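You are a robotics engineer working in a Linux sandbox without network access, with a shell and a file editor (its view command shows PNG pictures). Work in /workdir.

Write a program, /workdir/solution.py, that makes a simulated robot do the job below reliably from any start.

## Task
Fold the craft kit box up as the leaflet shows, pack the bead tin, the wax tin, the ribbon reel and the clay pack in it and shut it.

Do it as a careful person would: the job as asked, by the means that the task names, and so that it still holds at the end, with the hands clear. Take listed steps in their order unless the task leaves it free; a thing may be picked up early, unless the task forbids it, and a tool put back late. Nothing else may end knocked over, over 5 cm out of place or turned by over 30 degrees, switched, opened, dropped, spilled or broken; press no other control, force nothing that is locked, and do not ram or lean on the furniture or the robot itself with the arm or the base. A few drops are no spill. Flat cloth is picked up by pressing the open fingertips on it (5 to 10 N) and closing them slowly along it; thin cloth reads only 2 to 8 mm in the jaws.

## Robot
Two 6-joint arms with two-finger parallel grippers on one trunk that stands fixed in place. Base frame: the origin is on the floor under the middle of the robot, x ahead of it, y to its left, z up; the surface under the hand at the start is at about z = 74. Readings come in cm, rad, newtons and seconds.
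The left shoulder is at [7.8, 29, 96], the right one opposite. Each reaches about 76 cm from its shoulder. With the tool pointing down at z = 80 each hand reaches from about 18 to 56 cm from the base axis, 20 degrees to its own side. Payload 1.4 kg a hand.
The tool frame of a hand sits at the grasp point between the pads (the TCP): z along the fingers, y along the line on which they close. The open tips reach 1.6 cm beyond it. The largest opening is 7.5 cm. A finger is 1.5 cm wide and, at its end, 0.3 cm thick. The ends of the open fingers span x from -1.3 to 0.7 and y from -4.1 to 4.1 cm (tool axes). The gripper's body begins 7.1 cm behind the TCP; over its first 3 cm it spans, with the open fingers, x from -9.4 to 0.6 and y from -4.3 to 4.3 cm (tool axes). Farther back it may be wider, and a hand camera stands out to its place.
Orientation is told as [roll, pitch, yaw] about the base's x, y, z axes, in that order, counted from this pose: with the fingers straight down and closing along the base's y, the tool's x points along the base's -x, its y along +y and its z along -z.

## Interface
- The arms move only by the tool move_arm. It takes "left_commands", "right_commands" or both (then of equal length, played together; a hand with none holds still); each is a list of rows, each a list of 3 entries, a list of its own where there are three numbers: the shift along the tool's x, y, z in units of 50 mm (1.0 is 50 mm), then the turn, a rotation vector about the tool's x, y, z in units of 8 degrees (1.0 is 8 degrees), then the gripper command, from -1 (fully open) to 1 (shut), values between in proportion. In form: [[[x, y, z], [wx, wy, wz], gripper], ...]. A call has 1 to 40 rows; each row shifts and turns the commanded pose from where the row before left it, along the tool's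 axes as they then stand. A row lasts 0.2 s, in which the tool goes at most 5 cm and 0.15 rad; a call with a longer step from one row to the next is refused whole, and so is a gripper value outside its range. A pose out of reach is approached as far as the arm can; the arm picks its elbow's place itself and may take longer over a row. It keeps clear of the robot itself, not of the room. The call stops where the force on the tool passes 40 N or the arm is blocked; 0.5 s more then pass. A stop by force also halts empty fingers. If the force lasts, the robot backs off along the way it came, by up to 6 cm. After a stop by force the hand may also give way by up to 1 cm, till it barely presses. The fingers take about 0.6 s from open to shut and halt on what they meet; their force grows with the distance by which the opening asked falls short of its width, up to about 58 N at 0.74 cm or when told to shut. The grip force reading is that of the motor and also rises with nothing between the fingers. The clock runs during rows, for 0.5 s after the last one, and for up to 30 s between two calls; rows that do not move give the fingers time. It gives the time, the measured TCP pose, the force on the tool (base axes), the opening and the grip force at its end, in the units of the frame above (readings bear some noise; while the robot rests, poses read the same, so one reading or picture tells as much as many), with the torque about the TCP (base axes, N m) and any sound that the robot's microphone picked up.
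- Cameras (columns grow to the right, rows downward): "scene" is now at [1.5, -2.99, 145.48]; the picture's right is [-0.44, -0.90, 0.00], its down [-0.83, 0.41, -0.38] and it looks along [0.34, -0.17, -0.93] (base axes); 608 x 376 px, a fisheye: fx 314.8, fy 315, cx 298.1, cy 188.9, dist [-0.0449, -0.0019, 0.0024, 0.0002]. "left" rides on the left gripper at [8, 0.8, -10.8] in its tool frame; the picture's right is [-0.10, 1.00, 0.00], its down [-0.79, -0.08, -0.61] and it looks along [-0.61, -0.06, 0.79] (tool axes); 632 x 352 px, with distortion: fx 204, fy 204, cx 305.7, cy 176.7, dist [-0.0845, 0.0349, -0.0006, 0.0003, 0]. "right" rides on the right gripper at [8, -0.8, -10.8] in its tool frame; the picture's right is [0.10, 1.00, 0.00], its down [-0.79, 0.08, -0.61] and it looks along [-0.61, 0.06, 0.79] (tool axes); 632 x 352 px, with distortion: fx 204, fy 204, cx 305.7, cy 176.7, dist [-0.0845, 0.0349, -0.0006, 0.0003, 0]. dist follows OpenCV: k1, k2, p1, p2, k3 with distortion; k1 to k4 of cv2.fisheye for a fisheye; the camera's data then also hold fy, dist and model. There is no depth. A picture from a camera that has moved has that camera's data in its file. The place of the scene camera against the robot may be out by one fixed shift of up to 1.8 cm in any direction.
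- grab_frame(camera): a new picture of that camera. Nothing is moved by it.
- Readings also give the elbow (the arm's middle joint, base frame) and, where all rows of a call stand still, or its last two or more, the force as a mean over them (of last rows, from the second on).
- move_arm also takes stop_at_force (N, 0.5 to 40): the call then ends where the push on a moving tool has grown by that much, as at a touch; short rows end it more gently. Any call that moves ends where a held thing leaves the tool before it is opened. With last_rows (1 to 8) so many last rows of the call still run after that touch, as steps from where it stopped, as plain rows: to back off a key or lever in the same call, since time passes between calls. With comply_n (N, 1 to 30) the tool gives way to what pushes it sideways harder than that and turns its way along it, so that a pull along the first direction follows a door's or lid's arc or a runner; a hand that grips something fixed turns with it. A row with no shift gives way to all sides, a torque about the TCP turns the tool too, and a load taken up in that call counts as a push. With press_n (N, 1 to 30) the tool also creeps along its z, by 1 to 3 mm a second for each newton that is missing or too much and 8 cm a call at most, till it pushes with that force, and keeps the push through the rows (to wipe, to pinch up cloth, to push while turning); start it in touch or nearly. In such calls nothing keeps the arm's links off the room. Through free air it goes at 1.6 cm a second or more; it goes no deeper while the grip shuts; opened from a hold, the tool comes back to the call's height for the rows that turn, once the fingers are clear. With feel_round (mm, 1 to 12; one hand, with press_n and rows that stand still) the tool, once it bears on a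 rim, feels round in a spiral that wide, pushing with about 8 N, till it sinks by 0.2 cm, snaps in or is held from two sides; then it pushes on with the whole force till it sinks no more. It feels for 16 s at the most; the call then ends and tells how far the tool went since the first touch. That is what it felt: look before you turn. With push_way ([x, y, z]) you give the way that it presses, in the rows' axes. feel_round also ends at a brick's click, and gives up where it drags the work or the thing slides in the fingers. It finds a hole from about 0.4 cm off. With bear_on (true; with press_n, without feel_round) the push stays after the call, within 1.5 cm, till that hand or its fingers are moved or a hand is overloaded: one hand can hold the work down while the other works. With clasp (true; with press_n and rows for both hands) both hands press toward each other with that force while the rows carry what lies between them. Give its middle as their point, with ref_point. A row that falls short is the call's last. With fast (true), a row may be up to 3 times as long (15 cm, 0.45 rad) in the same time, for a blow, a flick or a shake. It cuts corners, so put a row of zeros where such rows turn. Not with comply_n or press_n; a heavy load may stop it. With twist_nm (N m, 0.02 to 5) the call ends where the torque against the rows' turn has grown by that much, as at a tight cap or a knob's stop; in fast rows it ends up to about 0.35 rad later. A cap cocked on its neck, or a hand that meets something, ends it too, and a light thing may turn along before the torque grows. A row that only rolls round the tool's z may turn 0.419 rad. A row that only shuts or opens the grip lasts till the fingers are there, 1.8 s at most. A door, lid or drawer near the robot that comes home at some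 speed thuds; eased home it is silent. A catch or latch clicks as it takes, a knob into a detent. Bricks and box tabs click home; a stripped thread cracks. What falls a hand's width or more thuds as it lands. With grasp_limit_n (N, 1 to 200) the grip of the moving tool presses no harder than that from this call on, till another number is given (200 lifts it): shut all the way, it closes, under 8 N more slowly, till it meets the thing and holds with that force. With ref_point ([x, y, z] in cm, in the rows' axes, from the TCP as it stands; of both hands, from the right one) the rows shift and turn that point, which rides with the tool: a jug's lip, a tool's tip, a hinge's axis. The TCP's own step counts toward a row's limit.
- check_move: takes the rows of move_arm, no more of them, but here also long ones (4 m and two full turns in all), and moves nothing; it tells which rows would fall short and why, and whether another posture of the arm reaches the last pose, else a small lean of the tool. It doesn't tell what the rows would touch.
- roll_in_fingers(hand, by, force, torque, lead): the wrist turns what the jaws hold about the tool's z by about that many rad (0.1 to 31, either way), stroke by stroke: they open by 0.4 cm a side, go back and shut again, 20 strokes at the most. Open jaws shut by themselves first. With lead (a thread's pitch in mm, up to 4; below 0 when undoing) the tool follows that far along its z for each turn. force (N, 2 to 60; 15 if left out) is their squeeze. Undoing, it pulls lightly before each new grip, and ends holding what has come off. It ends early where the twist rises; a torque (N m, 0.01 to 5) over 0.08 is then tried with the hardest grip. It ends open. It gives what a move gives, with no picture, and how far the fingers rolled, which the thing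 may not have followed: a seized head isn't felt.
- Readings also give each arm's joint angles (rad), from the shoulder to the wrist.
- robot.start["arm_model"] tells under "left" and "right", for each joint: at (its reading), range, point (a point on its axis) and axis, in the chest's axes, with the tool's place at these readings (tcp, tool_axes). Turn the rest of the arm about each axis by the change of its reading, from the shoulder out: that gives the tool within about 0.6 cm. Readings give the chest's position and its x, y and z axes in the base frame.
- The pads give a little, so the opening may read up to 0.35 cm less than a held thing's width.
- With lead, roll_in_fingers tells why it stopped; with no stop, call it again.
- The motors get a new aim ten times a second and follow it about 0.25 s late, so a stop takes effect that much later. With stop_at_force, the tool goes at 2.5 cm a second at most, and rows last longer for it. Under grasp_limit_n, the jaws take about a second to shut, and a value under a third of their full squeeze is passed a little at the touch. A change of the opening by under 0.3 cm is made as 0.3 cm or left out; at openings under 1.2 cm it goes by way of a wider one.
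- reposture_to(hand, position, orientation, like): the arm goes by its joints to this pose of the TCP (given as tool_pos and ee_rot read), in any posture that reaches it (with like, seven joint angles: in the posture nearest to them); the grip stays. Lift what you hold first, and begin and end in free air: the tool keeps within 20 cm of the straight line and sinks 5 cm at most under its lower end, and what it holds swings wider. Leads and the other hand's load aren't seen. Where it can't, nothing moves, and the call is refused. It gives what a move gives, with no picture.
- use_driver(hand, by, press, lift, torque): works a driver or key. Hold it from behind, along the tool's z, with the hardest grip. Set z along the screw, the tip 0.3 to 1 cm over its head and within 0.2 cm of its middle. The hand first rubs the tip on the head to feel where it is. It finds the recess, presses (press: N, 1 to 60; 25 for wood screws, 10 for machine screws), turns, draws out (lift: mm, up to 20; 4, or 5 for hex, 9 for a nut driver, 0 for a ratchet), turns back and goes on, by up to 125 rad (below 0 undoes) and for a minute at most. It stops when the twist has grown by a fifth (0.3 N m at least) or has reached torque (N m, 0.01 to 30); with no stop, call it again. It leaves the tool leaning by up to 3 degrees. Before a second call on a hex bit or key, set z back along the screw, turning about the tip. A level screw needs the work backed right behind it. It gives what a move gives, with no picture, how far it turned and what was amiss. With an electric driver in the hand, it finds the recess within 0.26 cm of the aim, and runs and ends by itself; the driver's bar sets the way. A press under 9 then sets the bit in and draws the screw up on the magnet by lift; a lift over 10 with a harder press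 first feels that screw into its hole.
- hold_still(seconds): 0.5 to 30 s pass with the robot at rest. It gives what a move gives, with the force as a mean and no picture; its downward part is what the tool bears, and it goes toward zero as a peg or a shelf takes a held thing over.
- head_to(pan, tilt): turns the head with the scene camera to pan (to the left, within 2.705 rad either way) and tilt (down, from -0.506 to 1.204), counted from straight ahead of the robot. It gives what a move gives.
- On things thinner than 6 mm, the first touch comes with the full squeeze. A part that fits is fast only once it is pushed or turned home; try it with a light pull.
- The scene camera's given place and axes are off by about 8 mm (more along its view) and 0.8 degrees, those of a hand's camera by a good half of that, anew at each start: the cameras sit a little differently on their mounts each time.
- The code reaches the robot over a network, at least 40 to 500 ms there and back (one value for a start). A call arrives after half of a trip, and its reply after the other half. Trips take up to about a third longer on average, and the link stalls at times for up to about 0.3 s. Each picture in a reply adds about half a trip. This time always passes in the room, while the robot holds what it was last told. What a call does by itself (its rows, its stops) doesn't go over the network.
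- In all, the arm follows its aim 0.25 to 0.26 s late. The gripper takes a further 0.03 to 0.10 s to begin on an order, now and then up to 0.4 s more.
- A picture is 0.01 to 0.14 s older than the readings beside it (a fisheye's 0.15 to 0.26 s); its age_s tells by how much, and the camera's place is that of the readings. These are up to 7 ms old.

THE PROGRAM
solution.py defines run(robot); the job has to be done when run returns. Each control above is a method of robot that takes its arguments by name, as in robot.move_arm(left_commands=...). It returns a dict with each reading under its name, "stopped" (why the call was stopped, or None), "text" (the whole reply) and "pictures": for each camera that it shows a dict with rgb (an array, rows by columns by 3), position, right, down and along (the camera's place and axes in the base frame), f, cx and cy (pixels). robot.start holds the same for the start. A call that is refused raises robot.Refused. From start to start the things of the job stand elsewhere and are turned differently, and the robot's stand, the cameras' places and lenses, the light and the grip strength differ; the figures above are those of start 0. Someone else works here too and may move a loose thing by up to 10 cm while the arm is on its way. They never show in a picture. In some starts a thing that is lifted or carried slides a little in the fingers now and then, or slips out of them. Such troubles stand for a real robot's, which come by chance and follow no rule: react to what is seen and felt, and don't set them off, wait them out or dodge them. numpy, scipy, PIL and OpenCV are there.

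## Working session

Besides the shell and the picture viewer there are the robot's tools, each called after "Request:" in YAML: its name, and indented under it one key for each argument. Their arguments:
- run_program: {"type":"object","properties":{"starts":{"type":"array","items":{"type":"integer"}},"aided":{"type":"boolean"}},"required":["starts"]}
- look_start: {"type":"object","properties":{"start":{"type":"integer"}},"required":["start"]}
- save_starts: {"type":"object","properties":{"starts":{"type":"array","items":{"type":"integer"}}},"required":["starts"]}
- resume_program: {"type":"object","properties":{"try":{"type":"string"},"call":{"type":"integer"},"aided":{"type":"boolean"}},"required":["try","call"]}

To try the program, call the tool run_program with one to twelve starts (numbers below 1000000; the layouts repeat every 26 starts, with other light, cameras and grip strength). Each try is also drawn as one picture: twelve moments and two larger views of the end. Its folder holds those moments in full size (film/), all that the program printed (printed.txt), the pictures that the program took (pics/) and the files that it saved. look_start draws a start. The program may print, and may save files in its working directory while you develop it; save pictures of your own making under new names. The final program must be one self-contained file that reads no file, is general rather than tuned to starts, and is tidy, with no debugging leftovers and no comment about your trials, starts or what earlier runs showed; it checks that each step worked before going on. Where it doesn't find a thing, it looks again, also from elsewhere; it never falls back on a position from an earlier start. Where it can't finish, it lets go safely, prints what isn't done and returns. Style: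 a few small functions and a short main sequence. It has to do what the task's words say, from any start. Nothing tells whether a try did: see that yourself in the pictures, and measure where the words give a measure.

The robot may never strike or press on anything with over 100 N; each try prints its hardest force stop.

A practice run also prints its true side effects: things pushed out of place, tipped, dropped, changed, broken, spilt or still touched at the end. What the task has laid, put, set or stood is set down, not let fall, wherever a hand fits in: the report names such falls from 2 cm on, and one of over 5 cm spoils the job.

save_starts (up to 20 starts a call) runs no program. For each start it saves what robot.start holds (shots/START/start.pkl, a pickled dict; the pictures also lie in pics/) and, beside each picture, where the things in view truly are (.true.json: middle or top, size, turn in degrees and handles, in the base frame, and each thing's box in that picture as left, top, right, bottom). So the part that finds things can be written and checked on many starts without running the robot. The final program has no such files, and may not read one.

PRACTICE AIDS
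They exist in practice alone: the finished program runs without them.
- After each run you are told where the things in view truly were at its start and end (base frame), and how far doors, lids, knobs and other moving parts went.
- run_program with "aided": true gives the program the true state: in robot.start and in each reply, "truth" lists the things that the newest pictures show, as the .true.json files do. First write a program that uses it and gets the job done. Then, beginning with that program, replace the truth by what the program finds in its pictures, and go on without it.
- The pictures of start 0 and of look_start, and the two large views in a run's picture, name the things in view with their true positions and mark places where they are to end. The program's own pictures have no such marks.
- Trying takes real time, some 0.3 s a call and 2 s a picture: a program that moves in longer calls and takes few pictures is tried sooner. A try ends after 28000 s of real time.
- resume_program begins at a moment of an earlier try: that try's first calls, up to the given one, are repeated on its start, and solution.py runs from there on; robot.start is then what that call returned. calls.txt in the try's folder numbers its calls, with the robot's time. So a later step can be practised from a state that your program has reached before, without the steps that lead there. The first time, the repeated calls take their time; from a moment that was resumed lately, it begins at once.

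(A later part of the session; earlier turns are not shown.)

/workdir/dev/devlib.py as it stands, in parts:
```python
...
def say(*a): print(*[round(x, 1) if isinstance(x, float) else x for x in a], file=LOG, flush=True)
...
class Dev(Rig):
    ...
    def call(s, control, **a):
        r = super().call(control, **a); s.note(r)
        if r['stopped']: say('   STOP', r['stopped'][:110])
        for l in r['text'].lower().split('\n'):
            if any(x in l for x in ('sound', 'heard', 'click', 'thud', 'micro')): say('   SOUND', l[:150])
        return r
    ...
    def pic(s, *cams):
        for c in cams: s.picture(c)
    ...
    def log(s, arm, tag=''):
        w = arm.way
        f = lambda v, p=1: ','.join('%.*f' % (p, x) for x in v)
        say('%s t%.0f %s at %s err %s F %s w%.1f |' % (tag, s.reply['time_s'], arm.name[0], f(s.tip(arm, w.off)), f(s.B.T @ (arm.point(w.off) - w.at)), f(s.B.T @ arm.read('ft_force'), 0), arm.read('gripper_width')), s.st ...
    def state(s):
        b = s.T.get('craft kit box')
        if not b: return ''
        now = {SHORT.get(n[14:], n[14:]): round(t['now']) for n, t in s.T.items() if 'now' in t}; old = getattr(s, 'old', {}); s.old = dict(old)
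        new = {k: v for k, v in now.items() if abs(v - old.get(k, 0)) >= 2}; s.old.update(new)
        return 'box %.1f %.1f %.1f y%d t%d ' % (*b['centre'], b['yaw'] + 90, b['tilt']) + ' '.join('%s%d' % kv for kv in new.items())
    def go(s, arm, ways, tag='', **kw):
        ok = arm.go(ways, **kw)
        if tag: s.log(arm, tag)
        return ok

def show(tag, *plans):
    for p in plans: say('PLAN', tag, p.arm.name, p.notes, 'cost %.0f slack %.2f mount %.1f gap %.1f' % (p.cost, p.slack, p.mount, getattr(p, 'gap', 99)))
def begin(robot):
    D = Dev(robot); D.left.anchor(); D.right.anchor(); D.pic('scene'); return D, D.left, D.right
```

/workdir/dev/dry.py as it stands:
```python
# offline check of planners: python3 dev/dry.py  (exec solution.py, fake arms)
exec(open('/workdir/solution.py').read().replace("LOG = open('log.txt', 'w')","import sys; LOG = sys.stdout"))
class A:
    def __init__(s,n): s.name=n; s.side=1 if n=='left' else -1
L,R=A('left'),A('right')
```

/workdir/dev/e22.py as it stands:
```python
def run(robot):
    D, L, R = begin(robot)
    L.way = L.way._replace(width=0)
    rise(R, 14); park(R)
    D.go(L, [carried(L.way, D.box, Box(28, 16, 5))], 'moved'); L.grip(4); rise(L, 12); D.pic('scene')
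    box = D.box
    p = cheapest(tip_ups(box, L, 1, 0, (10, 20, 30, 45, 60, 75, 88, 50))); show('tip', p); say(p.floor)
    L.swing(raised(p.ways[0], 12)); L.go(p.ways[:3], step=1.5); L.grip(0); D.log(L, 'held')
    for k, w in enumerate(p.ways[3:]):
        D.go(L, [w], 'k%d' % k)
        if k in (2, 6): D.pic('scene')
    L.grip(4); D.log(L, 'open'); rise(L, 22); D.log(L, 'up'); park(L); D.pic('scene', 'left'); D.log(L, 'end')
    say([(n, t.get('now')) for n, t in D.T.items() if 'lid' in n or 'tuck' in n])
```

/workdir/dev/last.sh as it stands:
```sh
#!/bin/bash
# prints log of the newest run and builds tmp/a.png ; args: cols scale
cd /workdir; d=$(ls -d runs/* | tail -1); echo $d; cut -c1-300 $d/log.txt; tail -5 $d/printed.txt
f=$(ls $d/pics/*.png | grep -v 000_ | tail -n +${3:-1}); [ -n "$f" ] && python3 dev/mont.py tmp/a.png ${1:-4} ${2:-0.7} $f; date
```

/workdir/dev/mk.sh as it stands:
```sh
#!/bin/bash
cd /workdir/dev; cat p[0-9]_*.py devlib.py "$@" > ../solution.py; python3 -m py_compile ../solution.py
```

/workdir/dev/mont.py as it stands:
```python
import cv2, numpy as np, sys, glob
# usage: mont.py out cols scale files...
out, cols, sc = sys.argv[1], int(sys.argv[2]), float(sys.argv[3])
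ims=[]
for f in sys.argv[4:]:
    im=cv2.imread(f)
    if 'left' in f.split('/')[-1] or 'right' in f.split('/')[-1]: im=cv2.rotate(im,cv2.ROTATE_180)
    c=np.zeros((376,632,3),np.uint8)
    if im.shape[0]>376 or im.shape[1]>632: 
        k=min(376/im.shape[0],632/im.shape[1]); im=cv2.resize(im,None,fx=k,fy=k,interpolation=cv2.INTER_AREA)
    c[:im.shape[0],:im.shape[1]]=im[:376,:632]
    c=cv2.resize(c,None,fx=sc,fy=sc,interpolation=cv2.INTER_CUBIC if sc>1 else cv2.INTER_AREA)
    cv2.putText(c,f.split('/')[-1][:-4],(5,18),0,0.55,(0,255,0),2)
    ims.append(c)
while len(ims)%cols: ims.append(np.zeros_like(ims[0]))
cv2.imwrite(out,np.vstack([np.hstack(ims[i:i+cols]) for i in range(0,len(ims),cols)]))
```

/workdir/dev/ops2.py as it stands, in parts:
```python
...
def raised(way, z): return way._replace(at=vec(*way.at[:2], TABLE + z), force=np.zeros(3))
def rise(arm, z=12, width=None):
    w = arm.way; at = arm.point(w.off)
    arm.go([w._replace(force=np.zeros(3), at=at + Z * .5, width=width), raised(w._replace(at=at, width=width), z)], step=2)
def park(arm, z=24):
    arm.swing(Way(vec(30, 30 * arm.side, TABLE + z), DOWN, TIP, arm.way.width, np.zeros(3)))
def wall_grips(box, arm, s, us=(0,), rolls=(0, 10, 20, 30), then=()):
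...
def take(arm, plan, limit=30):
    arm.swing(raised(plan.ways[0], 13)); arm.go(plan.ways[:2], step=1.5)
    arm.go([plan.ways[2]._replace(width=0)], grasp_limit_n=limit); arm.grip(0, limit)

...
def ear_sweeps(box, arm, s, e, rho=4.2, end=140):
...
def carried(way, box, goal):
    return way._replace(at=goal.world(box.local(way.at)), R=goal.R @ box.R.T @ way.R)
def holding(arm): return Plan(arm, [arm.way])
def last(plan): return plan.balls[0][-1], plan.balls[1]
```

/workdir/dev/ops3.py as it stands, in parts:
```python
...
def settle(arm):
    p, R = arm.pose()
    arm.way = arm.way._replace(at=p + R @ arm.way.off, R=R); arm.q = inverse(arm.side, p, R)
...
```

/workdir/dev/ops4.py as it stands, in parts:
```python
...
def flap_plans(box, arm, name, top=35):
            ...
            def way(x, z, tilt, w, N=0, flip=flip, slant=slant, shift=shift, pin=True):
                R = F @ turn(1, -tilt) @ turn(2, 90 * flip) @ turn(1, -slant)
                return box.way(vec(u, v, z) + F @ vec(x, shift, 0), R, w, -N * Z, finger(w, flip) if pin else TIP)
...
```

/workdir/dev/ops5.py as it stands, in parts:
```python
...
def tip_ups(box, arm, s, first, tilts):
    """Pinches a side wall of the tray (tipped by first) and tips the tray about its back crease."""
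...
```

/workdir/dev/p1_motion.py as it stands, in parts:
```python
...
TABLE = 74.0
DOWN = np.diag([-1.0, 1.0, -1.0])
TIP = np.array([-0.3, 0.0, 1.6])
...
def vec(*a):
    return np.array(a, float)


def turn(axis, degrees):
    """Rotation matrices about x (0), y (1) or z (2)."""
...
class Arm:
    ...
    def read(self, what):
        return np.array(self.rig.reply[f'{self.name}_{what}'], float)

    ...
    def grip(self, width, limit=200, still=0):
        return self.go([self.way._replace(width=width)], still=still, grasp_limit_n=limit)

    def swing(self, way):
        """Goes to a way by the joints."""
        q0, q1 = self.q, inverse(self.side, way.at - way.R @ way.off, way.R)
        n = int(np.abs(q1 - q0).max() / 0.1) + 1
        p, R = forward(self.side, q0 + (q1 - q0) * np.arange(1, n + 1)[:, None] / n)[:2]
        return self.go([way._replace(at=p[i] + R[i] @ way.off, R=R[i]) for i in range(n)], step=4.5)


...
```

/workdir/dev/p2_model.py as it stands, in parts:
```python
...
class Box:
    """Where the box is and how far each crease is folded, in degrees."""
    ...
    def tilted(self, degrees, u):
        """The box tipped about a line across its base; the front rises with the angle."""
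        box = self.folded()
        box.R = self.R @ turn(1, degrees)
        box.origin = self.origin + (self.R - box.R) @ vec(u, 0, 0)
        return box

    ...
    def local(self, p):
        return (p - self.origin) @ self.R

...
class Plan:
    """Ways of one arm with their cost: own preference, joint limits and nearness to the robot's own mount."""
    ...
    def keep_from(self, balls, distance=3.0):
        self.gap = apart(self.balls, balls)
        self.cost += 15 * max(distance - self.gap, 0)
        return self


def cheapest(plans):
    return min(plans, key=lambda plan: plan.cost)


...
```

```bash
cd /workdir; cat > tmp/t.py <<'E'
exec(open('/workdir/dev/dry.py').read())
for x,y,yaw in ((30,16,5),(34,16,0),(30,10,0),(34,10,0),(34,16,30),(34,16,60),(30,10,-20),(30,10,40),(38,16,-20),(36,20,40)):
    o=[]
    for arm in (L,R):
        for s in (1,-1):
            p=cheapest(tip_ups(Box(x,y,yaw),arm,s,0,(10,45,75,88,50))); o.append('%s%+d c%.0f s%.2f m%.1f sl%d|'%(arm.name[0],s,p.cost,p.slack,p.mount,p.notes['slant']))
    print((x,y,yaw),*o)
import json,glob
print()
for k in range(26):
    T={}
    for f in sorted(glob.glob('/workdir/shots/%d/pics/*.true.json'%k)):
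        for t in json.load(open(f))['things']: T[t['name']]=t
    b=T['craft kit box']; B=Box(*b['centre'][:2],b['yaw']+90)
    o='%2d box %.0f %.0f y%.0f'%(k,*b['centre'][:2],b['yaw']+90)
    for n in T:
        if 'tray' in n or 'leaf' in n or 'stand' in n or 'table' in n or 'card' in n: o+=' | %s %s loc %s y%.0f'%(n[:9],np.round(T[n]['centre'][:2]),np.round(B.local(vec(*T[n]['centre']))[:2]),T[n].get('yaw',0))
    print(o)
print({n for n in T if 'craft kit box' not in n})
E
python3 tmp/t.py
```

```text
(30, 16, 5) l+1 c1198 s-0.21 m-2.4 sl50| l-1 c1347 s-0.70 m-2.4 sl50| r+1 c1866 s-2.29 m-3.9 sl50| r-1 c1527 s-1.15 m-4.0 sl50|
(34, 16, 0) l+1 c1357 s-0.74 m-2.4 sl50| l-1 c1384 s-0.72 m-3.2 sl50| r+1 c1893 s-2.48 m-3.2 sl50| r-1 c1553 s-1.28 m-3.2 sl50|
(30, 10, 0) l+1 c1282 s-0.49 m-2.4 sl50| l-1 c1358 s-0.60 m-4.0 sl50| r+1 c1684 s-1.69 m-3.8 sl50| r-1 c1389 s-0.70 m-3.9 sl50|
(34, 10, 0) l+1 c1377 s-0.80 m-2.4 sl50| l-1 c1431 s-0.88 m-3.2 sl50| r+1 c1772 s-2.01 m-3.2 sl50| r-1 c1463 s-0.98 m-3.2 sl50|
(34, 16, 30) l+1 c1143 s-0.02 m-2.4 sl50| l-1 c1242 s-0.42 m0.3 sl50| r+1 c2073 s-2.98 m-4.0 sl50| r-1 c1803 s-2.29 m0.3 sl50|
(34, 16, 60) l+1 c84 s0.11 m-1.3 sl30| l-1 c1058 s0.02 m11.1 sl50| r+1 c2029 s-2.87 m-3.2 sl50| r-1 c1953 s-2.90 m6.7 sl50|
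(30, 10, -20) l+1 c1386 s-0.83 m-2.4 sl50| l-1 c1414 s-0.78 m-4.0 sl50| r+1 c1460 s-1.12 m-1.7 sl50| r-1 c1184 s-0.16 m-2.4 sl50|
(30, 10, 40) l+1 c86 s0.16 m-2.4 sl40| l-1 c1115 s-0.06 m0.2 sl50| r+1 c1829 s-2.16 m-4.0 sl50| r-1 c1658 s-1.76 m-0.6 sl50|
(38, 16, -20) l+1 c1418 s-0.99 m0.1 sl50| l-1 c1443 s-0.95 m-2.6 sl50| r+1 c1722 s-2.20 m9.0 sl50| r-1 c1397 s-0.79 m-2.5 sl50|
(36, 20, 40) l+1 c1137 s-0.00 m-2.4 sl50| l-1 c1203 s-0.40 m3.9 sl50| r+1 c2234 s-3.55 m-3.2 sl50| r-1 c2001 s-3.06 m4.0 sl50|

 0 box 38 17 y-8 | supplies  [ 53. -16.] loc [ 19. -31.] y171
 1 box 33 11 y43
 2 box 35 14 y-19
 3 box 30 14 y48
 4 box 38 19 y0 | supplies  [37. -9.] loc [ -1. -28.] y161
 5 box 40 16 y9 | supplies  [ 48. -18.] loc [  2. -35.] y68
 6 box 34 19 y53
 7 box 35 19 y-8 | supplies  [ 48. -19.] loc [ 18. -36.] y-149
 8 box 45 18 y-37 | supplies  [ 54. -20.] loc [ 30. -24.] y142
 9 box 35 17 y2
10 box 41 20 y-33 | supplies  [ 41. -16.] loc [ 20. -30.] y-98
11 box 36 20 y-13 | supplies  [ 37. -12.] loc [  8. -31.] y3
12 box 42 12 y9 | supplies  [ 34. -20.] loc [-12. -30.] y-38
13 box 33 12 y-1
14 box 35 8 y69
15 box 39 17 y29
16 box 37 17 y-33
17 box 40 12 y8 | supplies  [ 47. -27.] loc [  1. -39.] y83
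18 box 32 16 y-14
19 box 48 22 y-2 | supplies  [ 54. -11.] loc [  7. -32.] y-31
20 box 40 16 y59
21 box 42 21 y38 | supplies  [57. -4.] loc [ -4. -29.] y-137
22 box 33 11 y5 | supplies  [ 48. -22.] loc [ 12. -35.] y-50
23 box 32 20 y-13
24 box 40 20 y-15
25 box 29 15 y4 | supplies  [ 38. -13.] loc [  6. -29.] y115
{'ribbon reel', 'wax tin', 'clay pack', 'bead tin', 'supplies tray'}
```

```bash
cd /workdir; cat > dev/ops5.py <<'E'
def off_table(plan, least=1.5):
    """Adds the cost of coming near the table with anything but the fingers' ends."""
    centres, radii = plan.balls
    big = radii > 0.9
    plan.floor = (centres[:, big, 2] - radii[big]).min() - TABLE
    plan.cost += 15 * max(least - plan.floor, 0)
    return plan
def blend(a, b, t):
    return Box(*(a.origin + (b.origin - a.origin) * t)[:2], a.yaw + (b.yaw - a.yaw) * t, a.angles)
def tip_ups(arm, s, boxes):
    """Pinches a side wall of the tray and takes it through these places."""
    for u in (-2, 0, 2):
        for slant in range(-10, 51, 10):
            R = turn(1, -slant)
            b = boxes[0]; at = vec(u, s * 8.65, 2.0); back = R @ Z
            ways = [b.way(at + 7 * back, R, 4), b.way(at + 3.5 * back, R, 4), b.way(at, R, 4)]
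            ways += [b.way(at, R, 0)._replace(force=-3 * Z) for b in boxes[1:]]
            yield off_table(Plan(arm, ways, abs(slant - 30) * .1, u=u, slant=slant))
def tipping(a, b):
    return [blend(a, b, min(t / 75, 1)).tilted(t, 7.65) for t in (0, 10, 20, 30, 45, 60, 75, 88)] + [b.tilted(50, 7.65)]
E
cat > tmp/t.py <<'E'
exec(open('/workdir/dev/dry.py').read())
for a,b in (((46,16,0),(24,16,0)),((42,16,0),(24,16,5)),((42,16,0),(22,18,5)),((42,16,0),(26,18,15)),((42,16,20),(26,16,25)),((42,16,40),(28,16,45))):
    p=cheapest(tip_ups(L,1,tipping(Box(*a),Box(*b)))); show((a,b),p); print(p.floor,[ (cheapest(flap_plans(Box(*b),L,n)).slack) for n in ('left wing','right wing','tuck')])
E
dev/mk.sh ops2.py ops3.py ops4.py ops5.py e22.py;python3 tmp/t.py
```

```text
PLAN ((46, 16, 0), (24, 16, 0)) left {'u': 2, 'slant': 50} cost 50 slack 0.04 mount 3.6 gap 99.0
1.447511503666135 [0.30244115815168526, 0.3227565413016178, 0.22104958200687852]
PLAN ((42, 16, 0), (24, 16, 5)) left {'u': 2, 'slant': 50} cost 37 slack 0.09 mount 2.5 gap 99.0
1.4475115036661208 [0.29649146569279083, 0.33921937186087425, 0.29957169210701307]
PLAN ((42, 16, 0), (22, 18, 5)) left {'u': 2, 'slant': 50} cost 16 slack 0.16 mount 2.5 gap 99.0
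1.4475115036661208 [0.4269457933394891, 0.4517441580856143, 0.21135888759535337]
PLAN ((42, 16, 0), (26, 18, 15)) left {'u': 2, 'slant': 50} cost 33 slack 0.10 mount 2.5 gap 99.0
1.4475115036661208 [0.2685426676093685, 0.32607474133836667, 0.29691647908219787]
PLAN ((42, 16, 20), (26, 16, 25)) left {'u': 2, 'slant': 50} cost 33 slack 0.21 mount 0.5 gap 99.0
1.4475115036661208 [0.23619852806108232, 0.35322761387009405, 0.3693193052172068]
PLAN ((42, 16, 40), (28, 16, 45)) left {'u': 2, 'slant': 40} cost 7 slack 0.21 mount 2.1 gap 99.0
4.22023763731184 [0.24064487995406614, 0.41916882823656887, 0.47682481521177]
```

```bash
cd /workdir; cat > dev/e22.py <<'E'
def run(robot):
    D, L, R = begin(robot)
    L.way = L.way._replace(width=0)
    rise(R, 14); park(R)
    D.go(L, [carried(L.way, D.box, Box(42, 16, 2))], 'moved'); L.grip(4); rise(L, 12); D.pic('scene')
    box = D.box
    p = cheapest(tip_ups(L, 1, tipping(box, Box(23.5, 17, 8)))); show('tip', p); say(p.floor)
    L.swing(raised(p.ways[0], 12)); L.go(p.ways[:3], step=1.5); L.grip(0); D.log(L, 'held')
    for k, w in enumerate(p.ways[3:]):
        D.go(L, [w], 'k%d' % k)
        if k in (2, 6): D.pic('scene')
    L.grip(4); D.log(L, 'open'); rise(L, 22); D.log(L, 'up'); park(L); D.pic('scene', 'left'); D.log(L, 'end')
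    say([(n, t.get('now')) for n, t in D.T.items() if 'lid' in n or 'tuck' in n])
E
dev/mk.sh ops2.py ops3.py ops4.py ops5.py e22.py
```

```text
(no output)
```

Request:
resume_program:
  try: "runs/026_start0"
  call: 256
  aided: true

```text
start 0: the program ran to its end; ended at 509 s after 27 calls; force stops 0; side effects: none; picture: runs/028_start0/film.png
truly, at the start (base frame, cm): craft kit box middle [37.7, 16.8, 74.1], turned -98.0 degrees; bead tin middle [58.1, -12.1, 75.3], turned 171.0 degrees; craft kit box inside top [37.9, 16.8, 74.3], turned -98.0 degrees; wax tin middle [48.6, -10.6, 75.3], turned 171.0 degrees; ribbon reel middle [56.5, -21.6, 75.3], turned 171.0 degrees; clay pack middle [47.0, -20.1, 75.3], turned 171.0 degrees; craft kit box front wall middle [27.7, 18.3, 74.1], turned to -0.0 degrees (shut 90.0, open 0.0); craft kit box wall top middle [25.0, 18.6, 74.1], turned to -0.0 degrees (shut 90.0, open 0.0); craft kit box right front ear middle [26.0, 7.3, 74.1], turned to -0.0 degrees (shut 90.0, open 0.0); craft kit box inner wall middle [22.3, 19.0, 74.1], turned to -0.0 degrees (shut 90.0, open 0.0); craft kit box right side middle [36.2, 5.9, 74.1], turned to 0.0 degrees (shut 90.0, open 0.0); supplies tray middle [52.6, -16.1, 74.5], turned 171.0 degrees; craft kit box left front ear middle [29.1, 29.2, 74.1], turned to -0.0 degrees (shut 90.0, open 0.0); craft kit box left side middle [39.3, 27.8, 74.1], turned to 0.0 degrees (shut 90.0, open 0.0); craft kit box back wall middle [47.7, 15.4, 74.1], turned to -0.0 degrees (shut 90.0, open 0.0); craft kit box right back ear middle [46.1, 4.5, 74.1], turned to 0.0 degrees (shut 90.0, open 0.0)
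truly, at the end (base frame, cm): craft kit box middle [28.3, 18.1, 74.2], turned -78.0 degrees; bead tin middle [58.1, -12.1, 75.3], turned 171.0 degrees; craft kit box inside top [28.4, 18.1, 74.3], turned -78.0 degrees; wax tin middle [48.6, -10.6, 75.3], turned 171.0 degrees; ribbon reel middle [56.5, -21.6, 75.3], turned 171.0 degrees; clay pack middle [47.0, -20.1, 75.3], turned 171.0 degrees; craft kit box left side middle [26.5, 26.6, 76.6], turned to 88.5 degrees (shut 90.0, open 0.0); craft kit box left back ear middle [35.2, 25.9, 76.7], turned to 67.2 degrees (shut 90.0, open 0.0); craft kit box wall top middle [21.0, 16.6, 79.0], turned to 76.3 degrees (shut 90.0, open 0.0); craft kit box inner wall middle [21.4, 16.7, 76.7], turned to 102.6 degrees (shut 90.0, open 0.0); craft kit box front wall middle [20.7, 16.6, 76.6], turned to 89.6 degrees (shut 90.0, open 0.0); craft kit box back wall middle [38.1, 20.1, 74.2], turned to -0.9 degrees (shut 90.0, open 0.0); craft kit box right back ear middle [37.3, 13.7, 76.7], turned to 74.9 degrees (shut 90.0, open 0.0); craft kit box left lid wing middle [45.8, 31.9, 74.8], turned to 1.3 degrees (shut 90.0, open 0.0); craft kit box right side middle [30.0, 9.6, 76.6], turned to 88.6 degrees (shut 90.0, open 0.0); craft kit box lid middle [47.5, 22.0, 74.7], turned to 5.2 degrees (shut 90.0, open 0.0)
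truly, parts that move: craft kit box front wall turns from 90 (shut) to 0 (open) degrees: -0 at the start, -0 to 89.7 on the way, 89.6 at the end; craft kit box wall top turns from 90 (shut) to 0 (open) degrees: -0 at the start, -0 to 76.3 on the way, 76.3 at the end; craft kit box right front ear turns from 90 (shut) to 0 (open) degrees: -0 at the start, -0 to 89.6 on the way, 89.6 at the end; craft kit box inner wall turns from 90 (shut) to 0 (open) degrees: -0 at the start, -0 to 105 on the way, 102.6 at the end; craft kit box right side turns from 90 (shut) to 0 (open) degrees: 0 at the start, 0 to 88.6 on the way, 88.6 at the end; craft kit box left front ear turns from 90 (shut) to 0 (open) degrees: -0 at the start, -0 to 90 on the way, 89.6 at the end; craft kit box left side turns from 90 (shut) to 0 (open) degrees: 0 at the start, 0 to 89 on the way, 88.5 at the end; craft kit box back wall turns from 90 (shut) to 0 (open) degrees: -0 at the start, -1.2 to 12.7 on the way, -0.9 at the end
```

```bash
cd /workdir; dev/last.sh 3 0.8 2
```

```text
runs/028_start0
moved t478 l at 1.7,8.4,1.9 err 0.4,-0.0,0.3 F 2,1,3 w0.2 | box 42.3 16.1 74.2 y2 t0 LS89 F90 I103 T76 rfe90 lfe90 lbe67 RS89 rbe75
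PLAN tip left {'u': 2, 'slant': 50} cost 24 slack 0.13 mount 2.5 gap 99.0
1.4
held t488 l at 2.2,8.6,2.0 err 0.1,-0.2,-0.0 F -2,-1,2 w0.2 | box 42.4 15.9 74.2 y3 t0 
k0 t490 l at 2.4,8.5,3.0 err 0.2,-0.3,0.0 F 0,-0,-0 w0.2 | box 40.3 16.1 75.6 y4 t9 B7
k1 t491 l at 2.5,8.5,4.1 err 0.7,-0.3,0.3 F 1,1,1 w0.2 | box 38.7 16.2 77.2 y5 t18 B10
k2 t493 l at 2.5,8.5,5.2 err 1.5,-0.6,0.6 F -0,0,1 w0.2 | box 37.8 16.2 78.9 y6 t26 
k3 t495 l at 2.3,8.6,6.2 err 4.1,-1.1,0.8 F 1,-0,4 w0.2 | box 38.2 16.4 80.6 y7 t35 B12
k4 t496 l at 2.0,8.7,6.2 err 5.4,-1.3,0.3 F 2,0,4 w0.2 | box 37.3 16.7 80.8 y7 t36 
k5 t498 l at 1.5,8.8,5.3 err 3.8,-1.1,-0.7 F 0,-1,7 w0.2 | box 34.1 17.3 79.6 y9 t31 lbe69 lw2
k6 t499 l at 1.2,8.8,5.5 err 1.8,-0.9,-0.2 F -0,-1,6 w0.2 | box 33.7 17.4 79.8 y9 t32 
k7 t503 l at 1.2,8.4,5.3 err -0.5,0.4,-0.4 F 0,-0,-0 w0.2 | box 27.8 18.1 77.9 y12 t3 lbe67 B-1
open t504 l at 1.1,8.3,5.2 err -0.1,0.1,-0.4 F 2,1,0 w4.0 | box 28.3 18.1 74.2 y12 t0 
up t506 l at 1.3,8.3,22.0 err 0.1,-0.0,0.0 F 0,-0,-1 w4.0 | box 28.3 18.1 74.2 y12 t0 
end t508 l at 4.2,11.3,23.8 err 0.1,-0.0,-0.2 F -2,0,-0 w4.0 | box 28.3 18.1 74.2 y12 t0 
[('craft kit box left lid wing', 1.3)]
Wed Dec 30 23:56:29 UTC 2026
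```

View /workdir/tmp/a.png

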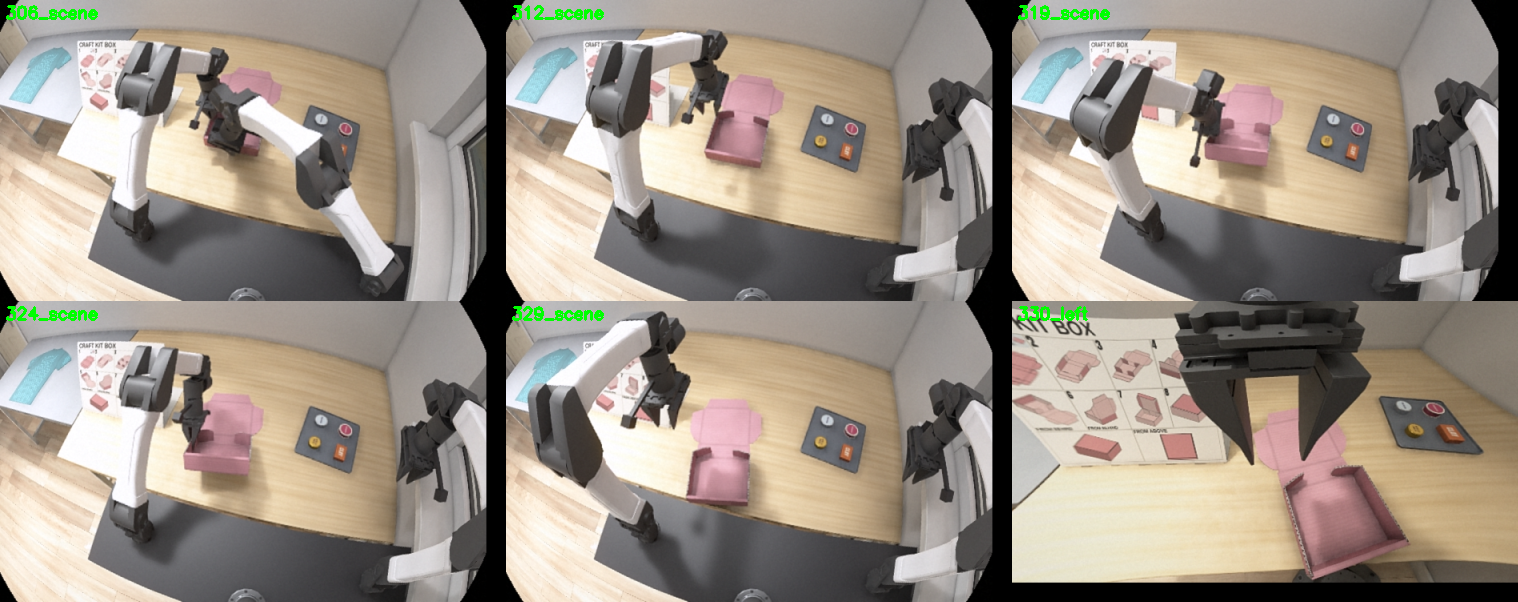

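```bash
cd /workdir; cat dev/ops1.py; cat dev/e19.py; tail -12 runs/020_start0/log.txt | cut -c1-250; sed -n '118,123p' runs/020_start0/calls.txt
```

```text
Z = vec(0, 0, 1)
def aimed(D, arm, at, pitch, roll):
    p = D.c + D.B @ vec(*at); h = np.degrees(np.arctan2(p[1] - 30 * arm.side, p[0] - 6))
    return D.B.T @ rz(h) @ ry(-pitch) @ rz(roll)
def rise(D, arm, z=10, width=None):
    w = arm.way; at = arm.point(w.off)
    arm.go([w._replace(force=np.zeros(3), at=vec(at[0], at[1], at[2] + .5), width=width), w._replace(at=vec(at[0], at[1], TABLE + z), force=np.zeros(3), width=width)], step=2)
def roll(D, arm, yaw):
    y = rz(yaw).T @ D.B.T @ arm.pose()[1][:, 1]; return np.degrees(np.arcsin(y[2]))
def ratchet(D, arm, s, key, slant=0, u=0, N=27, top=26):
    O = lambda t: rx(s * t) @ ry(slant); out, inn = finger(7.5, s), finger(7.5, -s)
    for cyc in range(7):
        th = D.ang(key)
        if th > 84: break
        d = min(3.95, 7.5 - .8 - 4.8 * np.cos(np.radians(th))); S = 17 if th < 8 else 11
        P = lambda x, z: vec(u, s * (8.65 + x) - .35, z)
        arm.swing(D.W(P(-d, 7), O(-3), 7.5, off=inn))
        arm.go([D.W(P(-d, 1.3), O(-3), off=inn), D.W(P(3.75 - d, .15), O(-2), F=-N * Z, off=TIP)], step=1.3)
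        o = ['%.0f d%.1f' % (th, d), 'press', s * D.tip(arm, inn)[1] - 8.65, 't%.0f' % D.reply['time_s']]
        arm.grip(0, S); w = float(arm.read('gripper_width')); inn1 = finger(w, -s); p = D.tip(arm, inn1)
        o += ['sq w%.2f g%.0f t%.0f' % (w, arm.read('grip_force'), D.reply['time_s'])]
        for t in (top / 2, top, top):
            inn1 = finger(float(arm.read('gripper_width')), -s)
            arm.go([D.W(p, O(t), F=-N * Z, off=inn1)], step=.8, still=2 * (arm.way.R == D.W(p, O(top)).R).all())
            o += ['| t%.0f a%.0f w%.2f g%.0f x%.1f F%.0f' % (s * roll(D, arm, 0), D.ang(key), arm.read('gripper_width'), arm.read('grip_force'), s * D.tip(arm, finger(float(arm.read('gripper_width')), -s))[1] - 8.65, np.linalg.norm(arm.read('ft_force')))]
        arm.go([D.W(p, O(top), 7.5, F=-N * Z / 2, off=inn)], step=5, grasp_limit_n=200)
        arm.go([D.W(p + Z * .5, O(top), off=inn), D.W(P(-3, 7), O(0), off=inn)], step=2)
        say(key, *o, 't%.0f' % D.reply['time_s'], D.state())
def run(robot):
    D, L, R = begin(robot)
    for s, worker, holder in ((1, L, R), (-1, R, L)):
        park(worker)
        box = D.box
        hold = cheapest(wall_grips(box, holder, -s, rolls=(10, 20))); show('hold', hold)
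        take(holder, hold); D.log(holder, 'held')
        for e, goal in ((-1, Box(42, 17, -5)), (1, Box(35, 16, -8))):
            D.go(holder, [carried(holder.way, D.box, goal)], 'moved'); D.pic('scene')
            w = cheapest(p.keep_from(last(holding(holder))) for p in ear_sweeps(D.box, worker, s, e)); show('ear', w)
            worker.swing(raised(w.ways[0], 12))
            D.go(worker, w.ways[:2], '', step=1.5); D.pic(worker.name)
            for k in range(2, 9): D.go(worker, [w.ways[k]], 'k%d' % k)
            D.pic(worker.name)
            D.go(worker, w.ways[9:], 'out', step=1.5); park(worker)
        holder.grip(5); rise(holder); D.log(holder, 'free')
    park(R); park(L); D.pic('scene')
LS 16 d2.1 press -2.5 t65 sq w7.00 g8 t71 | t12 a37 w6.55 g11 x-2.6 F27 | t24 a56 w5.85 g8 x-2.6 F29 | t26 a54 w5.30 g8 x-1.9 F29 t79 box 37.9 16.7 74.2 y-7 t0 LS27
LS 27 d2.4 press -2.7 t83 sq w6.60 g11 t89 | t12 a49 w6.12 g9 x-2.7 F29 | t24 a78 w4.97 g0 x-2.9 F29 | t24 a106 w2.65 g0 x-2.6 F27 t97 box 37.9 17.0 74.2 y-7 t0 LS54
LS 54 d3.9 press -4.1 t101 sq w4.50 g6 t107 | t11 a108 w3.58 g10 x-4.1 F29 | t24 a135 w2.67 g7 x-4.3 F29 | t28 a138 w1.60 g6 x-3.1 F26 t116 box 38.0 17.8 74.2 y-7 t0 LS73
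LS 73 d4.0 press -4.2 t120 sq w3.88 g9 t126 | t12 a124 w3.33 g7 x-4.1 F29 | t25 a137 w2.45 g6 x-4.0 F28 | t28 a138 w1.27 g6 x-2.7 F24 t135 box 38.0 18.7 74.2 y-7 t0 LS77
RS 0 d1.9 press -1.5 t140 sq w6.58 g12 t146 | t12 a19 w6.45 g12 x-1.4 F27 | t25 a33 w5.62 g8 x-0.8 F25 | t25 a13 w2.70 g0 x-0.7 F25 t155 box 38.0 18.5 74.2 y-7 t0 RS13 LS77
RS 13 d2.0 press -1.7 t159 sq w7.10 g8 t164 | t12 a33 w6.42 g7 x-1.5 F26 | t25 a51 w5.72 g6 x-1.4 F25 | t27 a42 w4.40 g17 x0.4 F22 t173 box 38.3 20.4 74.2 y-9 t0 RS22 LS77
RS 22 d2.2 press -2.1 t177 sq w6.45 g8 t183 | t13 a44 w5.70 g9 x-1.2 F25 | t25 a61 w5.05 g7 x-1.1 F24 | t27 a55 w4.25 g8 x0.1 F25 t192 box 38.4 21.4 74.2 y-10 t0 RS29 LS77
RS 29 d2.5 press -2.2 t196 sq w6.45 g7 t202 | t11 a64 w5.05 g4 x-1.7 F25 | t22 a104 w2.67 g0 x-1.9 F27 | t26 a123 w1.20 g7 x-1.2 F29 t211 box 38.4 21.6 74.2 y-10 t0 RS62 LS76
RS 62 d4.0 press -3.6 t215 sq w7.00 g7 t220 | t11 a86 w5.30 g0 x-3.6 F25 | t22 a133 w3.17 g2 x-3.7 F29 | t28 a138 w1.62 g6 x-2.3 F27 t229 box 38.3 21.7 74.2 y-11 t0 RS73 LS76
RS 73 d4.0 press -3.5 t233 sq w5.35 g7 t240 | t11 a119 w3.55 g9 x-3.4 F24 | t26 a137 w2.33 g6 x-3.0 F29 | t28 a138 w1.55 g6 x-2.3 F27 t248 box 38.1 21.0 74.1 y-10 t0 RS78 LS76
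RS 78 d4.0 press -3.4 t252 sq w5.35 g6 t259 | t11 a115 w3.60 g9 x-3.4 F25 | t26 a138 w2.08 g6 x-2.7 F29 | t29 a138 w1.32 g7 x-2.0 F26 t268 box 37.9 20.5 74.2 y-10 t0 RS80 LS76
        t270 l at [-4.2 -0.1 13.9] err [-0.2 -0.1 -0.1] F [ 0.9 -0.   1.3] w7.5 sl0.51 | box 37.9 20.5 74.2 y-10 t0 RS80 LS76
118 268.4 s grab_frame
119 270.1 s move_arm
120 270.4 s grab_frame
121 270.8 s grab_frame
```

```bash
cd /workdir; cat > dev/e23.py <<'E'
def run(robot):
    D, L, R = begin(robot)
    park(R)
    for name, key in (('left side', 'LS'), ('right side', 'RS')):
        p = cheapest(flap_plans(D.box, L, name)); way = p.notes['way']; d = 4.8
        L.swing(way(-d, 8, 15, 7.5)); L.go([way(-d, 1.3, 15, 7.5), way(-d, .3, 18, 7.5, 30)], step=1.3); D.log(L, 'pin')
        def press(S, N=30):
            L.go([way(-d, .3, 35, 5, N), way(-d, .3, 35, 2.5, N)._replace(width=0)], step=.6, still=3, grasp_limit_n=S); D.log(L, 'S%d' % S)
        def release():
            L.go([way(-d, .3, 20, 7.5, 20)], step=1, grasp_limit_n=200); D.log(L, 'rel')
        if key == 'LS':
            press(12); press(20); press(30, 35); release(); press(20); D.call('hold_still', seconds=20); D.log(L, 'held'); release(); D.call('hold_still', seconds=10); D.log(L, 'later')
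        else:
            for k in range(4): press(15); release()
        L.go([way(-d, 1, 20, 7.5), way(-d, 8, 10, 7.5)], step=2)
    park(L); D.pic('scene')
E
sed -i 's/if abs(v - old.get(k, 0)) >= 2/if abs(v - old.get(k, 0)) >= 1/' dev/devlib.py
dev/mk.sh ops2.py ops3.py ops4.py ops5.py e23.py
```

```text
(no output)
```

Request:
resume_program:
  try: "runs/020_start0"
  call: 121
  aided: true

```text
start 0: the program ran to its end; ended at 361 s after 29 calls; force stops 0; side effects: none; picture: runs/029_start0/film.png
truly, at the start (base frame, cm): craft kit box middle [37.7, 16.8, 74.1], turned -98.0 degrees; bead tin middle [58.1, -12.1, 75.3], turned 171.0 degrees; craft kit box inside top [37.9, 16.8, 74.3], turned -98.0 degrees; wax tin middle [48.6, -10.6, 75.3], turned 171.0 degrees; ribbon reel middle [56.5, -21.6, 75.3], turned 171.0 degrees; clay pack middle [47.0, -20.1, 75.3], turned 171.0 degrees; craft kit box front wall middle [27.7, 18.3, 74.1], turned to -0.0 degrees (shut 90.0, open 0.0); craft kit box wall top middle [25.0, 18.6, 74.1], turned to -0.0 degrees (shut 90.0, open 0.0); craft kit box right front ear middle [26.0, 7.3, 74.1], turned to -0.0 degrees (shut 90.0, open 0.0); craft kit box inner wall middle [22.3, 19.0, 74.1], turned to -0.0 degrees (shut 90.0, open 0.0); craft kit box right side middle [36.2, 5.9, 74.1], turned to 0.0 degrees (shut 90.0, open 0.0); supplies tray middle [52.6, -16.1, 74.5], turned 171.0 degrees; craft kit box left front ear middle [29.1, 29.2, 74.1], turned to -0.0 degrees (shut 90.0, open 0.0); craft kit box left side middle [39.3, 27.8, 74.1], turned to 0.0 degrees (shut 90.0, open 0.0); craft kit box back wall middle [47.7, 15.4, 74.1], turned to -0.0 degrees (shut 90.0, open 0.0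); craft kit box right back ear middle [46.1, 4.5, 74.1], turned to 0.0 degrees (shut 90.0, open 0.0)
truly, at the end (base frame, cm): craft kit box middle [38.0, 20.5, 74.2], turned -100.0 degrees; bead tin middle [58.1, -12.1, 75.3], turned 171.0 degrees; craft kit box inside top [38.2, 20.5, 74.3], turned -100.0 degrees; wax tin middle [48.6, -10.6, 75.3], turned 171.0 degrees; ribbon reel middle [56.5, -21.6, 75.3], turned 171.0 degrees; clay pack middle [47.0, -20.1, 75.3], turned 171.0 degrees; craft kit box left front ear middle [29.6, 31.5, 76.5], turned to -7.7 degrees (shut 90.0, open 0.0); craft kit box left side middle [39.6, 29.3, 76.5], turned to 82.9 degrees (shut 90.0, open 0.0); craft kit box front wall middle [28.1, 22.3, 74.2], turned to 0.1 degrees (shut 90.0, open 0.0); craft kit box wall top middle [25.4, 22.8, 74.2], turned to -0.1 degrees (shut 90.0, open 0.0); craft kit box inner wall middle [22.7, 23.3, 74.2], turned to -0.0 degrees (shut 90.0, open 0.0); craft kit box right front ear middle [26.3, 13.1, 76.5], turned to -10.6 degrees (shut 90.0, open 0.0); craft kit box right side middle [36.4, 11.8, 76.6], turned to 85.4 degrees (shut 90.0, open 0.0); craft kit box left back ear middle [49.5, 27.9, 76.5], turned to -7.7 degrees (shut 90.0, open 0.0); craft kit box back wall middle [47.9, 18.7, 74.2], turned to -0.0 degrees (shut 90.0, open 0.0); craft kit box right back ear middle [46.1, 9.6, 76.5], turned to -10.6 degrees (shut 90.0, open 0.0)
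truly, parts that move: craft kit box front wall turns from 90 (shut) to 0 (open) degrees: -0 at the start, -0 to 0.1 on the way, 0.1 at the end; craft kit box wall top turns from 90 (shut) to 0 (open) degrees: -0 at the start, -0.1 to -0 on the way, -0.1 at the end; craft kit box right front ear turns from 90 (shut) to 0 (open) degrees: -0 at the start, -26.5 to -0 on the way, -10.6 at the end; craft kit box inner wall turns from 90 (shut) to 0 (open) degrees: -0 at the start, -0 to -0 on the way, -0 at the end; craft kit box right side turns from 90 (shut) to 0 (open) degrees: 0 at the start, 0 to 146.6 on the way, 85.4 at the end; craft kit box left front ear turns from 90 (shut) to 0 (open) degrees: -0 at the start, -21.5 to -0 on the way, -7.7 at the end; craft kit box left side turns from 90 (shut) to 0 (open) degrees: 0 at the start, 0 to 146.1 on the way, 82.9 at the end; craft kit box back wall turns from 90 (shut) to 0 (open) degrees: -0 at the start, -0 to -0 on the way, -0 at the end
```

```bash
cd /workdir; dev/last.sh 3 0.8 2
```

```text
runs/029_start0
pin t280 l at -0.9,3.7,-0.3 err -0.9,-0.1,-0.6 F 0,-0,31 w7.4 | box 37.9 20.5 74.1 y-10 t0 LS76 RS80 lfe-1 lbe-1
S12 t283 l at -0.5,3.8,-0.1 err -0.5,-0.1,-0.4 F 1,-1,27 w2.2 | box 37.9 20.5 74.1 y-10 t0 LS143 lfe-17 lbe-17
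S20 t287 l at -0.6,4.4,-0.3 err -0.6,0.6,-0.6 F -0,2,26 w1.4 | box 37.9 20.5 74.1 y-10 t0 LS146 lfe-22 lbe-22
S30 t289 l at -0.7,4.9,-0.4 err -0.7,1.0,-0.7 F 3,2,32 w0.9 | box 37.9 20.5 74.1 y-10 t0 LS144 lfe-17 lbe-17
rel t291 l at -0.7,5.7,0.1 err -0.7,1.8,-0.2 F 0,2,17 w7.4 | box 37.9 20.5 74.1 y-10 t0 LS83 lfe-8 lbe-8
S20 t294 l at -0.6,5.0,-0.4 err -0.6,1.2,-0.7 F 1,4,24 w1.3 | box 37.9 20.5 74.1 y-10 t0 LS140 lfe-11 lbe-11
held t315 l at -0.7,5.6,-0.1 err -0.7,1.6,-0.4 F 2,4,25 w0.3 | box 37.9 20.4 74.1 y-10 t0 LS135 lfe-7 lbe-8
rel t317 l at -0.7,6.1,0.2 err -0.7,2.1,-0.1 F 2,3,16 w7.4 | box 37.9 20.4 74.1 y-10 t0 LS83 lfe-8
later t327 l at -0.8,6.0,0.2 err -0.7,2.1,-0.1 F 2,2,16 w7.4 | box 37.9 20.4 74.1 y-11 t0 
pin t334 l at -1.2,-3.5,-0.4 err -1.2,0.4,-0.7 F 0,-1,31 w7.4 | box 37.7 19.8 74.1 y-10 t0 RS81
S15 t338 l at -1.1,-3.8,-0.2 err -1.1,0.0,-0.5 F 1,-0,28 w2.9 | box 37.7 19.8 74.1 y-10 t0 RS144 rfe-20 rbe-20
rel t339 l at -0.7,-4.4,0.1 err -0.7,-0.5,-0.2 F 0,-1,16 w7.4 | box 37.7 19.8 74.1 y-10 t0 RS83 rfe-8 rbe-8
S15 t343 l at -1.0,-4.4,-0.3 err -0.9,-0.5,-0.6 F 1,-1,26 w2.2 | box 37.8 19.8 74.1 y-10 t0 RS147 rfe-26 rbe-26
   STOP stopped in row 1 (left hand): the held thing left the tool; the commanded pose is now the measured one
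rel t345 l at -0.9,-6.5,1.5 err 0.0,-0.3,0.3 F 1,-1,1 w1.8 | box 37.8 19.8 74.1 y-10 t0 RS134 rfe-12 rbe-12
S15 t350 l at -0.8,-4.7,-0.4 err -0.7,-0.7,-0.7 F -0,-4,26 w2.0 | box 37.9 20.0 74.1 y-10 t0 RS145 rfe-22 rbe-22
rel t352 l at -0.5,-5.4,0.1 err -0.3,-1.3,-0.2 F -0,-4,13 w7.4 | box 37.9 20.0 74.1 y-10 t0 RS85 rfe-10 rbe-10
S15 t355 l at -0.7,-5.0,-0.4 err -0.6,-0.9,-0.7 F 2,-5,25 w2.0 | box 37.9 20.0 74.1 y-10 t0 RS143 rfe-17 rbe-17
rel t356 l at -0.4,-5.7,0.1 err -0.2,-1.6,-0.2 F -1,-3,12 w7.4 | box 37.9 20.0 74.1 y-10 t0 RS86 rfe-11 rbe-11
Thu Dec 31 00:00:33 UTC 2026
```

```bash
cd /workdir; cat >> dev/ops5.py <<'E'
EDGE = np.array([(x, 0, 1.6 - h) for h in np.arange(0, 5, .25) for x in (0.7, -1.3 - h)])
def ear_presses(box, arm, s, e):
    for flip in (0, 180):
      for pitch in range(-10, 41, 10):
        R = turn(1, -pitch) @ turn(2, flip)
        edge = (EDGE - TIP) @ (R @ DOWN).T + 1.5 * Z
        lead = (-e * edge[edge[:, 2] < 4.6, 0]).max()
        def way(a, g, w, z=1.5): return box.way(vec(e * (7.32 - a + lead), s * (8.8 - g + w / 2), z), R, w)
        ways = [way(-4, 3.6, 5, 8), way(-4, 3.6, 5), way(0, 3.6, 5), way(2.2, 3.2, 4.4), way(3.4, 2.4, 3.2), way(4.4, 1.5, 1.9), way(5, 1.35, 1.5),
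                way(3, 3, 4.4), way(-1, 3.6, 5), way(-2, 3.6, 5, 8)]
        yield off_table(Plan(arm, ways, 4 * lead, flip=flip, pitch=pitch, lead=lead))
E
cat > tmp/t.py <<'E'
exec(open('/workdir/dev/dry.py').read())
for b in ((35,16,-8),(32,14,-8),(42,17,-5),(46,17,-5),(48,14,-5),(40,14,-20)):
    o=''
    for s,arm in ((1,L),(-1,R)):
        for e in (-1,1):
            p=cheapest(ear_presses(Box(*b),arm,s,e)); q=cheapest(ear_sweeps(Box(*b),arm,s,e)); o+=' | %s%+d p%d f%d c%.0f m%.0f sw%.0f'%(arm.name[0],e,p.notes['pitch'],p.notes['flip'],p.cost,p.mount,q.cost)
    print(b,o)
E
dev/mk.sh ops2.py ops3.py ops4.py ops5.py e23.py;python3 tmp/t.py; tail -2 runs/029_start0/calls.txt
```

```text
(35, 16, -8)  | l-1 p-10 f0 c59 m0 sw72 | l+1 p0 f0 c4 m11 sw19 | r-1 p-10 f0 c72 m-1 sw103 | r+1 p30 f0 c11 m5 sw26
(32, 14, -8)  | l-1 p0 f0 c73 m-1 sw123 | l+1 p0 f0 c4 m8 sw14 | r-1 p0 f0 c82 m-2 sw102 | r+1 p10 f0 c6 m4 sw18
(42, 17, -5)  | l-1 p-10 f0 c49 m1 sw28 | l+1 p10 f0 c6 m16 sw34 | r-1 p-10 f0 c65 m0 sw39 | r+1 p40 f0 c1119 m12 sw56
(46, 17, -5)  | l-1 p0 f0 c16 m3 sw24 | l+1 p20 f0 c9 m18 sw53 | r-1 p10 f0 c51 m-0 sw24 | r+1 p40 f0 c1187 m15 sw60
(48, 14, -5)  | l-1 p20 f0 c10 m2 sw25 | l+1 p30 f0 c11 m20 sw60 | r-1 p10 f0 c21 m2 sw27 | r+1 p40 f0 c1175 m17 sw65
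(40, 14, -20)  | l-1 p-10 f0 c33 m2 sw20 | l+1 p10 f0 c6 m16 sw48 | r-1 p-10 f180 c47 m-0 sw72 | r+1 p30 f0 c11 m8 sw25
149 360.8 s move_arm
150 361.0 s grab_frame
```

```bash
cd /workdir; cat > dev/e24.py <<'E'
def run(robot):
    D, L, R = begin(robot)
    for s, worker, holder, es in ((1, L, R, (-1, 1)), (-1, R, L, (1, -1))):
        park(worker)
        box = D.box; goals = {-1: Box(47, 14, -5), 1: Box(33, 14, -8)}
        hold = cheapest(wall_grips(box, holder, -s, us=(-3, 0), rolls=(5,), then=goals.values())); show('hold', hold)
        take(holder, hold); settle(holder); D.log(holder, 'held')
        for e in es:
            D.go(holder, [carried(holder.way, D.box, goals[e])], 'moved'); D.pic('scene')
            w = cheapest(p.keep_from(last(holding(holder))) for p in ear_sweeps(D.box, worker, s, e, end=125)); show('ear', w)
            worker.swing(raised(w.ways[0], 12))
            D.go(worker, w.ways[:2], '', step=1.5)
            D.go(worker, w.ways[2:9], 'swept')
            D.go(worker, w.ways[9:], 'out', step=1.5)
            w = cheapest(p.keep_from(last(holding(holder))) for p in ear_presses(D.box, worker, s, e)); show('press', w)
            worker.swing(w.ways[0]); D.go(worker, w.ways[1:2], step=1.5)
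            for k in range(2, 7): D.go(worker, [w.ways[k]], 'p%d' % k, still=2 * (k == 6))
            D.pic(worker.name)
            D.go(worker, w.ways[7:], 'out'); rise(worker, 14)
        park(worker)
        holder.grip(5); rise(holder); D.log(holder, 'free')
    park(L); D.pic('scene')
E
dev/mk.sh ops2.py ops3.py ops4.py ops5.py e24.py
```

```text
(no output)
```

Request:
resume_program:
  try: "runs/029_start0"
  call: 150
  aided: true

```text
start 0: the program ran to its end; ended at 530 s after 85 calls; force stops 0; side effects: none; picture: runs/030_start0/film.png
truly, at the start (base frame, cm): craft kit box middle [37.7, 16.8, 74.1], turned -98.0 degrees; bead tin middle [58.1, -12.1, 75.3], turned 171.0 degrees; craft kit box inside top [37.9, 16.8, 74.3], turned -98.0 degrees; wax tin middle [48.6, -10.6, 75.3], turned 171.0 degrees; ribbon reel middle [56.5, -21.6, 75.3], turned 171.0 degrees; clay pack middle [47.0, -20.1, 75.3], turned 171.0 degrees; craft kit box front wall middle [27.7, 18.3, 74.1], turned to -0.0 degrees (shut 90.0, open 0.0); craft kit box wall top middle [25.0, 18.6, 74.1], turned to -0.0 degrees (shut 90.0, open 0.0); craft kit box right front ear middle [26.0, 7.3, 74.1], turned to -0.0 degrees (shut 90.0, open 0.0); craft kit box inner wall middle [22.3, 19.0, 74.1], turned to -0.0 degrees (shut 90.0, open 0.0); craft kit box right side middle [36.2, 5.9, 74.1], turned to 0.0 degrees (shut 90.0, open 0.0); supplies tray middle [52.6, -16.1, 74.5], turned 171.0 degrees; craft kit box left front ear middle [29.1, 29.2, 74.1], turned to -0.0 degrees (shut 90.0, open 0.0); craft kit box left side middle [39.3, 27.8, 74.1], turned to 0.0 degrees (shut 90.0, open 0.0); craft kit box back wall middle [47.7, 15.4, 74.1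], turned to -0.0 degrees (shut 90.0, open 0.0); craft kit box right back ear middle [46.1, 4.5, 74.1], turned to 0.0 degrees (shut 90.0, open 0.0)
truly, at the end (base frame, cm): craft kit box middle [47.5, 14.0, 74.2], turned -96.0 degrees; bead tin middle [58.1, -12.1, 75.3], turned 171.0 degrees; craft kit box inside top [47.7, 14.0, 74.3], turned -96.0 degrees; wax tin middle [48.6, -10.6, 75.3], turned 171.0 degrees; ribbon reel middle [56.5, -21.6, 75.3], turned 171.0 degrees; clay pack middle [47.0, -20.1, 75.3], turned 171.0 degrees; craft kit box left front ear middle [40.5, 20.7, 76.9], turned to 85.0 degrees (shut 90.0, open 0.0); craft kit box inner wall middle [32.1, 15.5, 74.2], turned to -0.0 degrees (shut 90.0, open 0.0); craft kit box wall top middle [34.7, 15.2, 74.2], turned to -0.0 degrees (shut 90.0, open 0.0); craft kit box front wall middle [37.5, 15.0, 74.2], turned to 0.5 degrees (shut 90.0, open 0.0); craft kit box left side middle [48.4, 22.9, 76.6], turned to 83.7 degrees (shut 90.0, open 0.0); craft kit box right front ear middle [39.4, 8.3, 77.2], turned to 85.5 degrees (shut 90.0, open 0.0); craft kit box left back ear middle [55.4, 19.5, 76.8], turned to 89.9 degrees (shut 90.0, open 0.0); supplies tray middle [52.6, -16.1, 74.5], turned 171.0 degrees; craft kit box right side middle [46.6, 4.8, 76.5], turned to 75.1 degrees (shut 90.0, open 0.0); craft kit box right back ear middle [54.3, 6.7, 77.2], turned to 87.3 degrees (shut 90.0, open 0.0)
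truly, parts that move: craft kit box front wall turns from 90 (shut) to 0 (open) degrees: -0 at the start, -0 to 0.6 on the way, 0.5 at the end; craft kit box wall top turns from 90 (shut) to 0 (open) degrees: -0 at the start, -0.1 to -0 on the way, -0 at the end; craft kit box right front ear turns from 90 (shut) to 0 (open) degrees: -0 at the start, -26.5 to 159.6 on the way, 85.5 at the end; craft kit box inner wall turns from 90 (shut) to 0 (open) degrees: -0 at the start, -0 to -0 on the way, -0 at the end; craft kit box right side turns from 90 (shut) to 0 (open) degrees: 0 at the start, 0 to 146.6 on the way, 75.1 at the end; craft kit box left front ear turns from 90 (shut) to 0 (open) degrees: -0 at the start, -21.5 to 160.3 on the way, 85 at the end; craft kit box left side turns from 90 (shut) to 0 (open) degrees: 0 at the start, 0 to 146.1 on the way, 83.7 at the end; craft kit box back wall turns from 90 (shut) to 0 (open) degrees: -0 at the start, -0.8 to 0.7 on the way, -0.1 at the end
```

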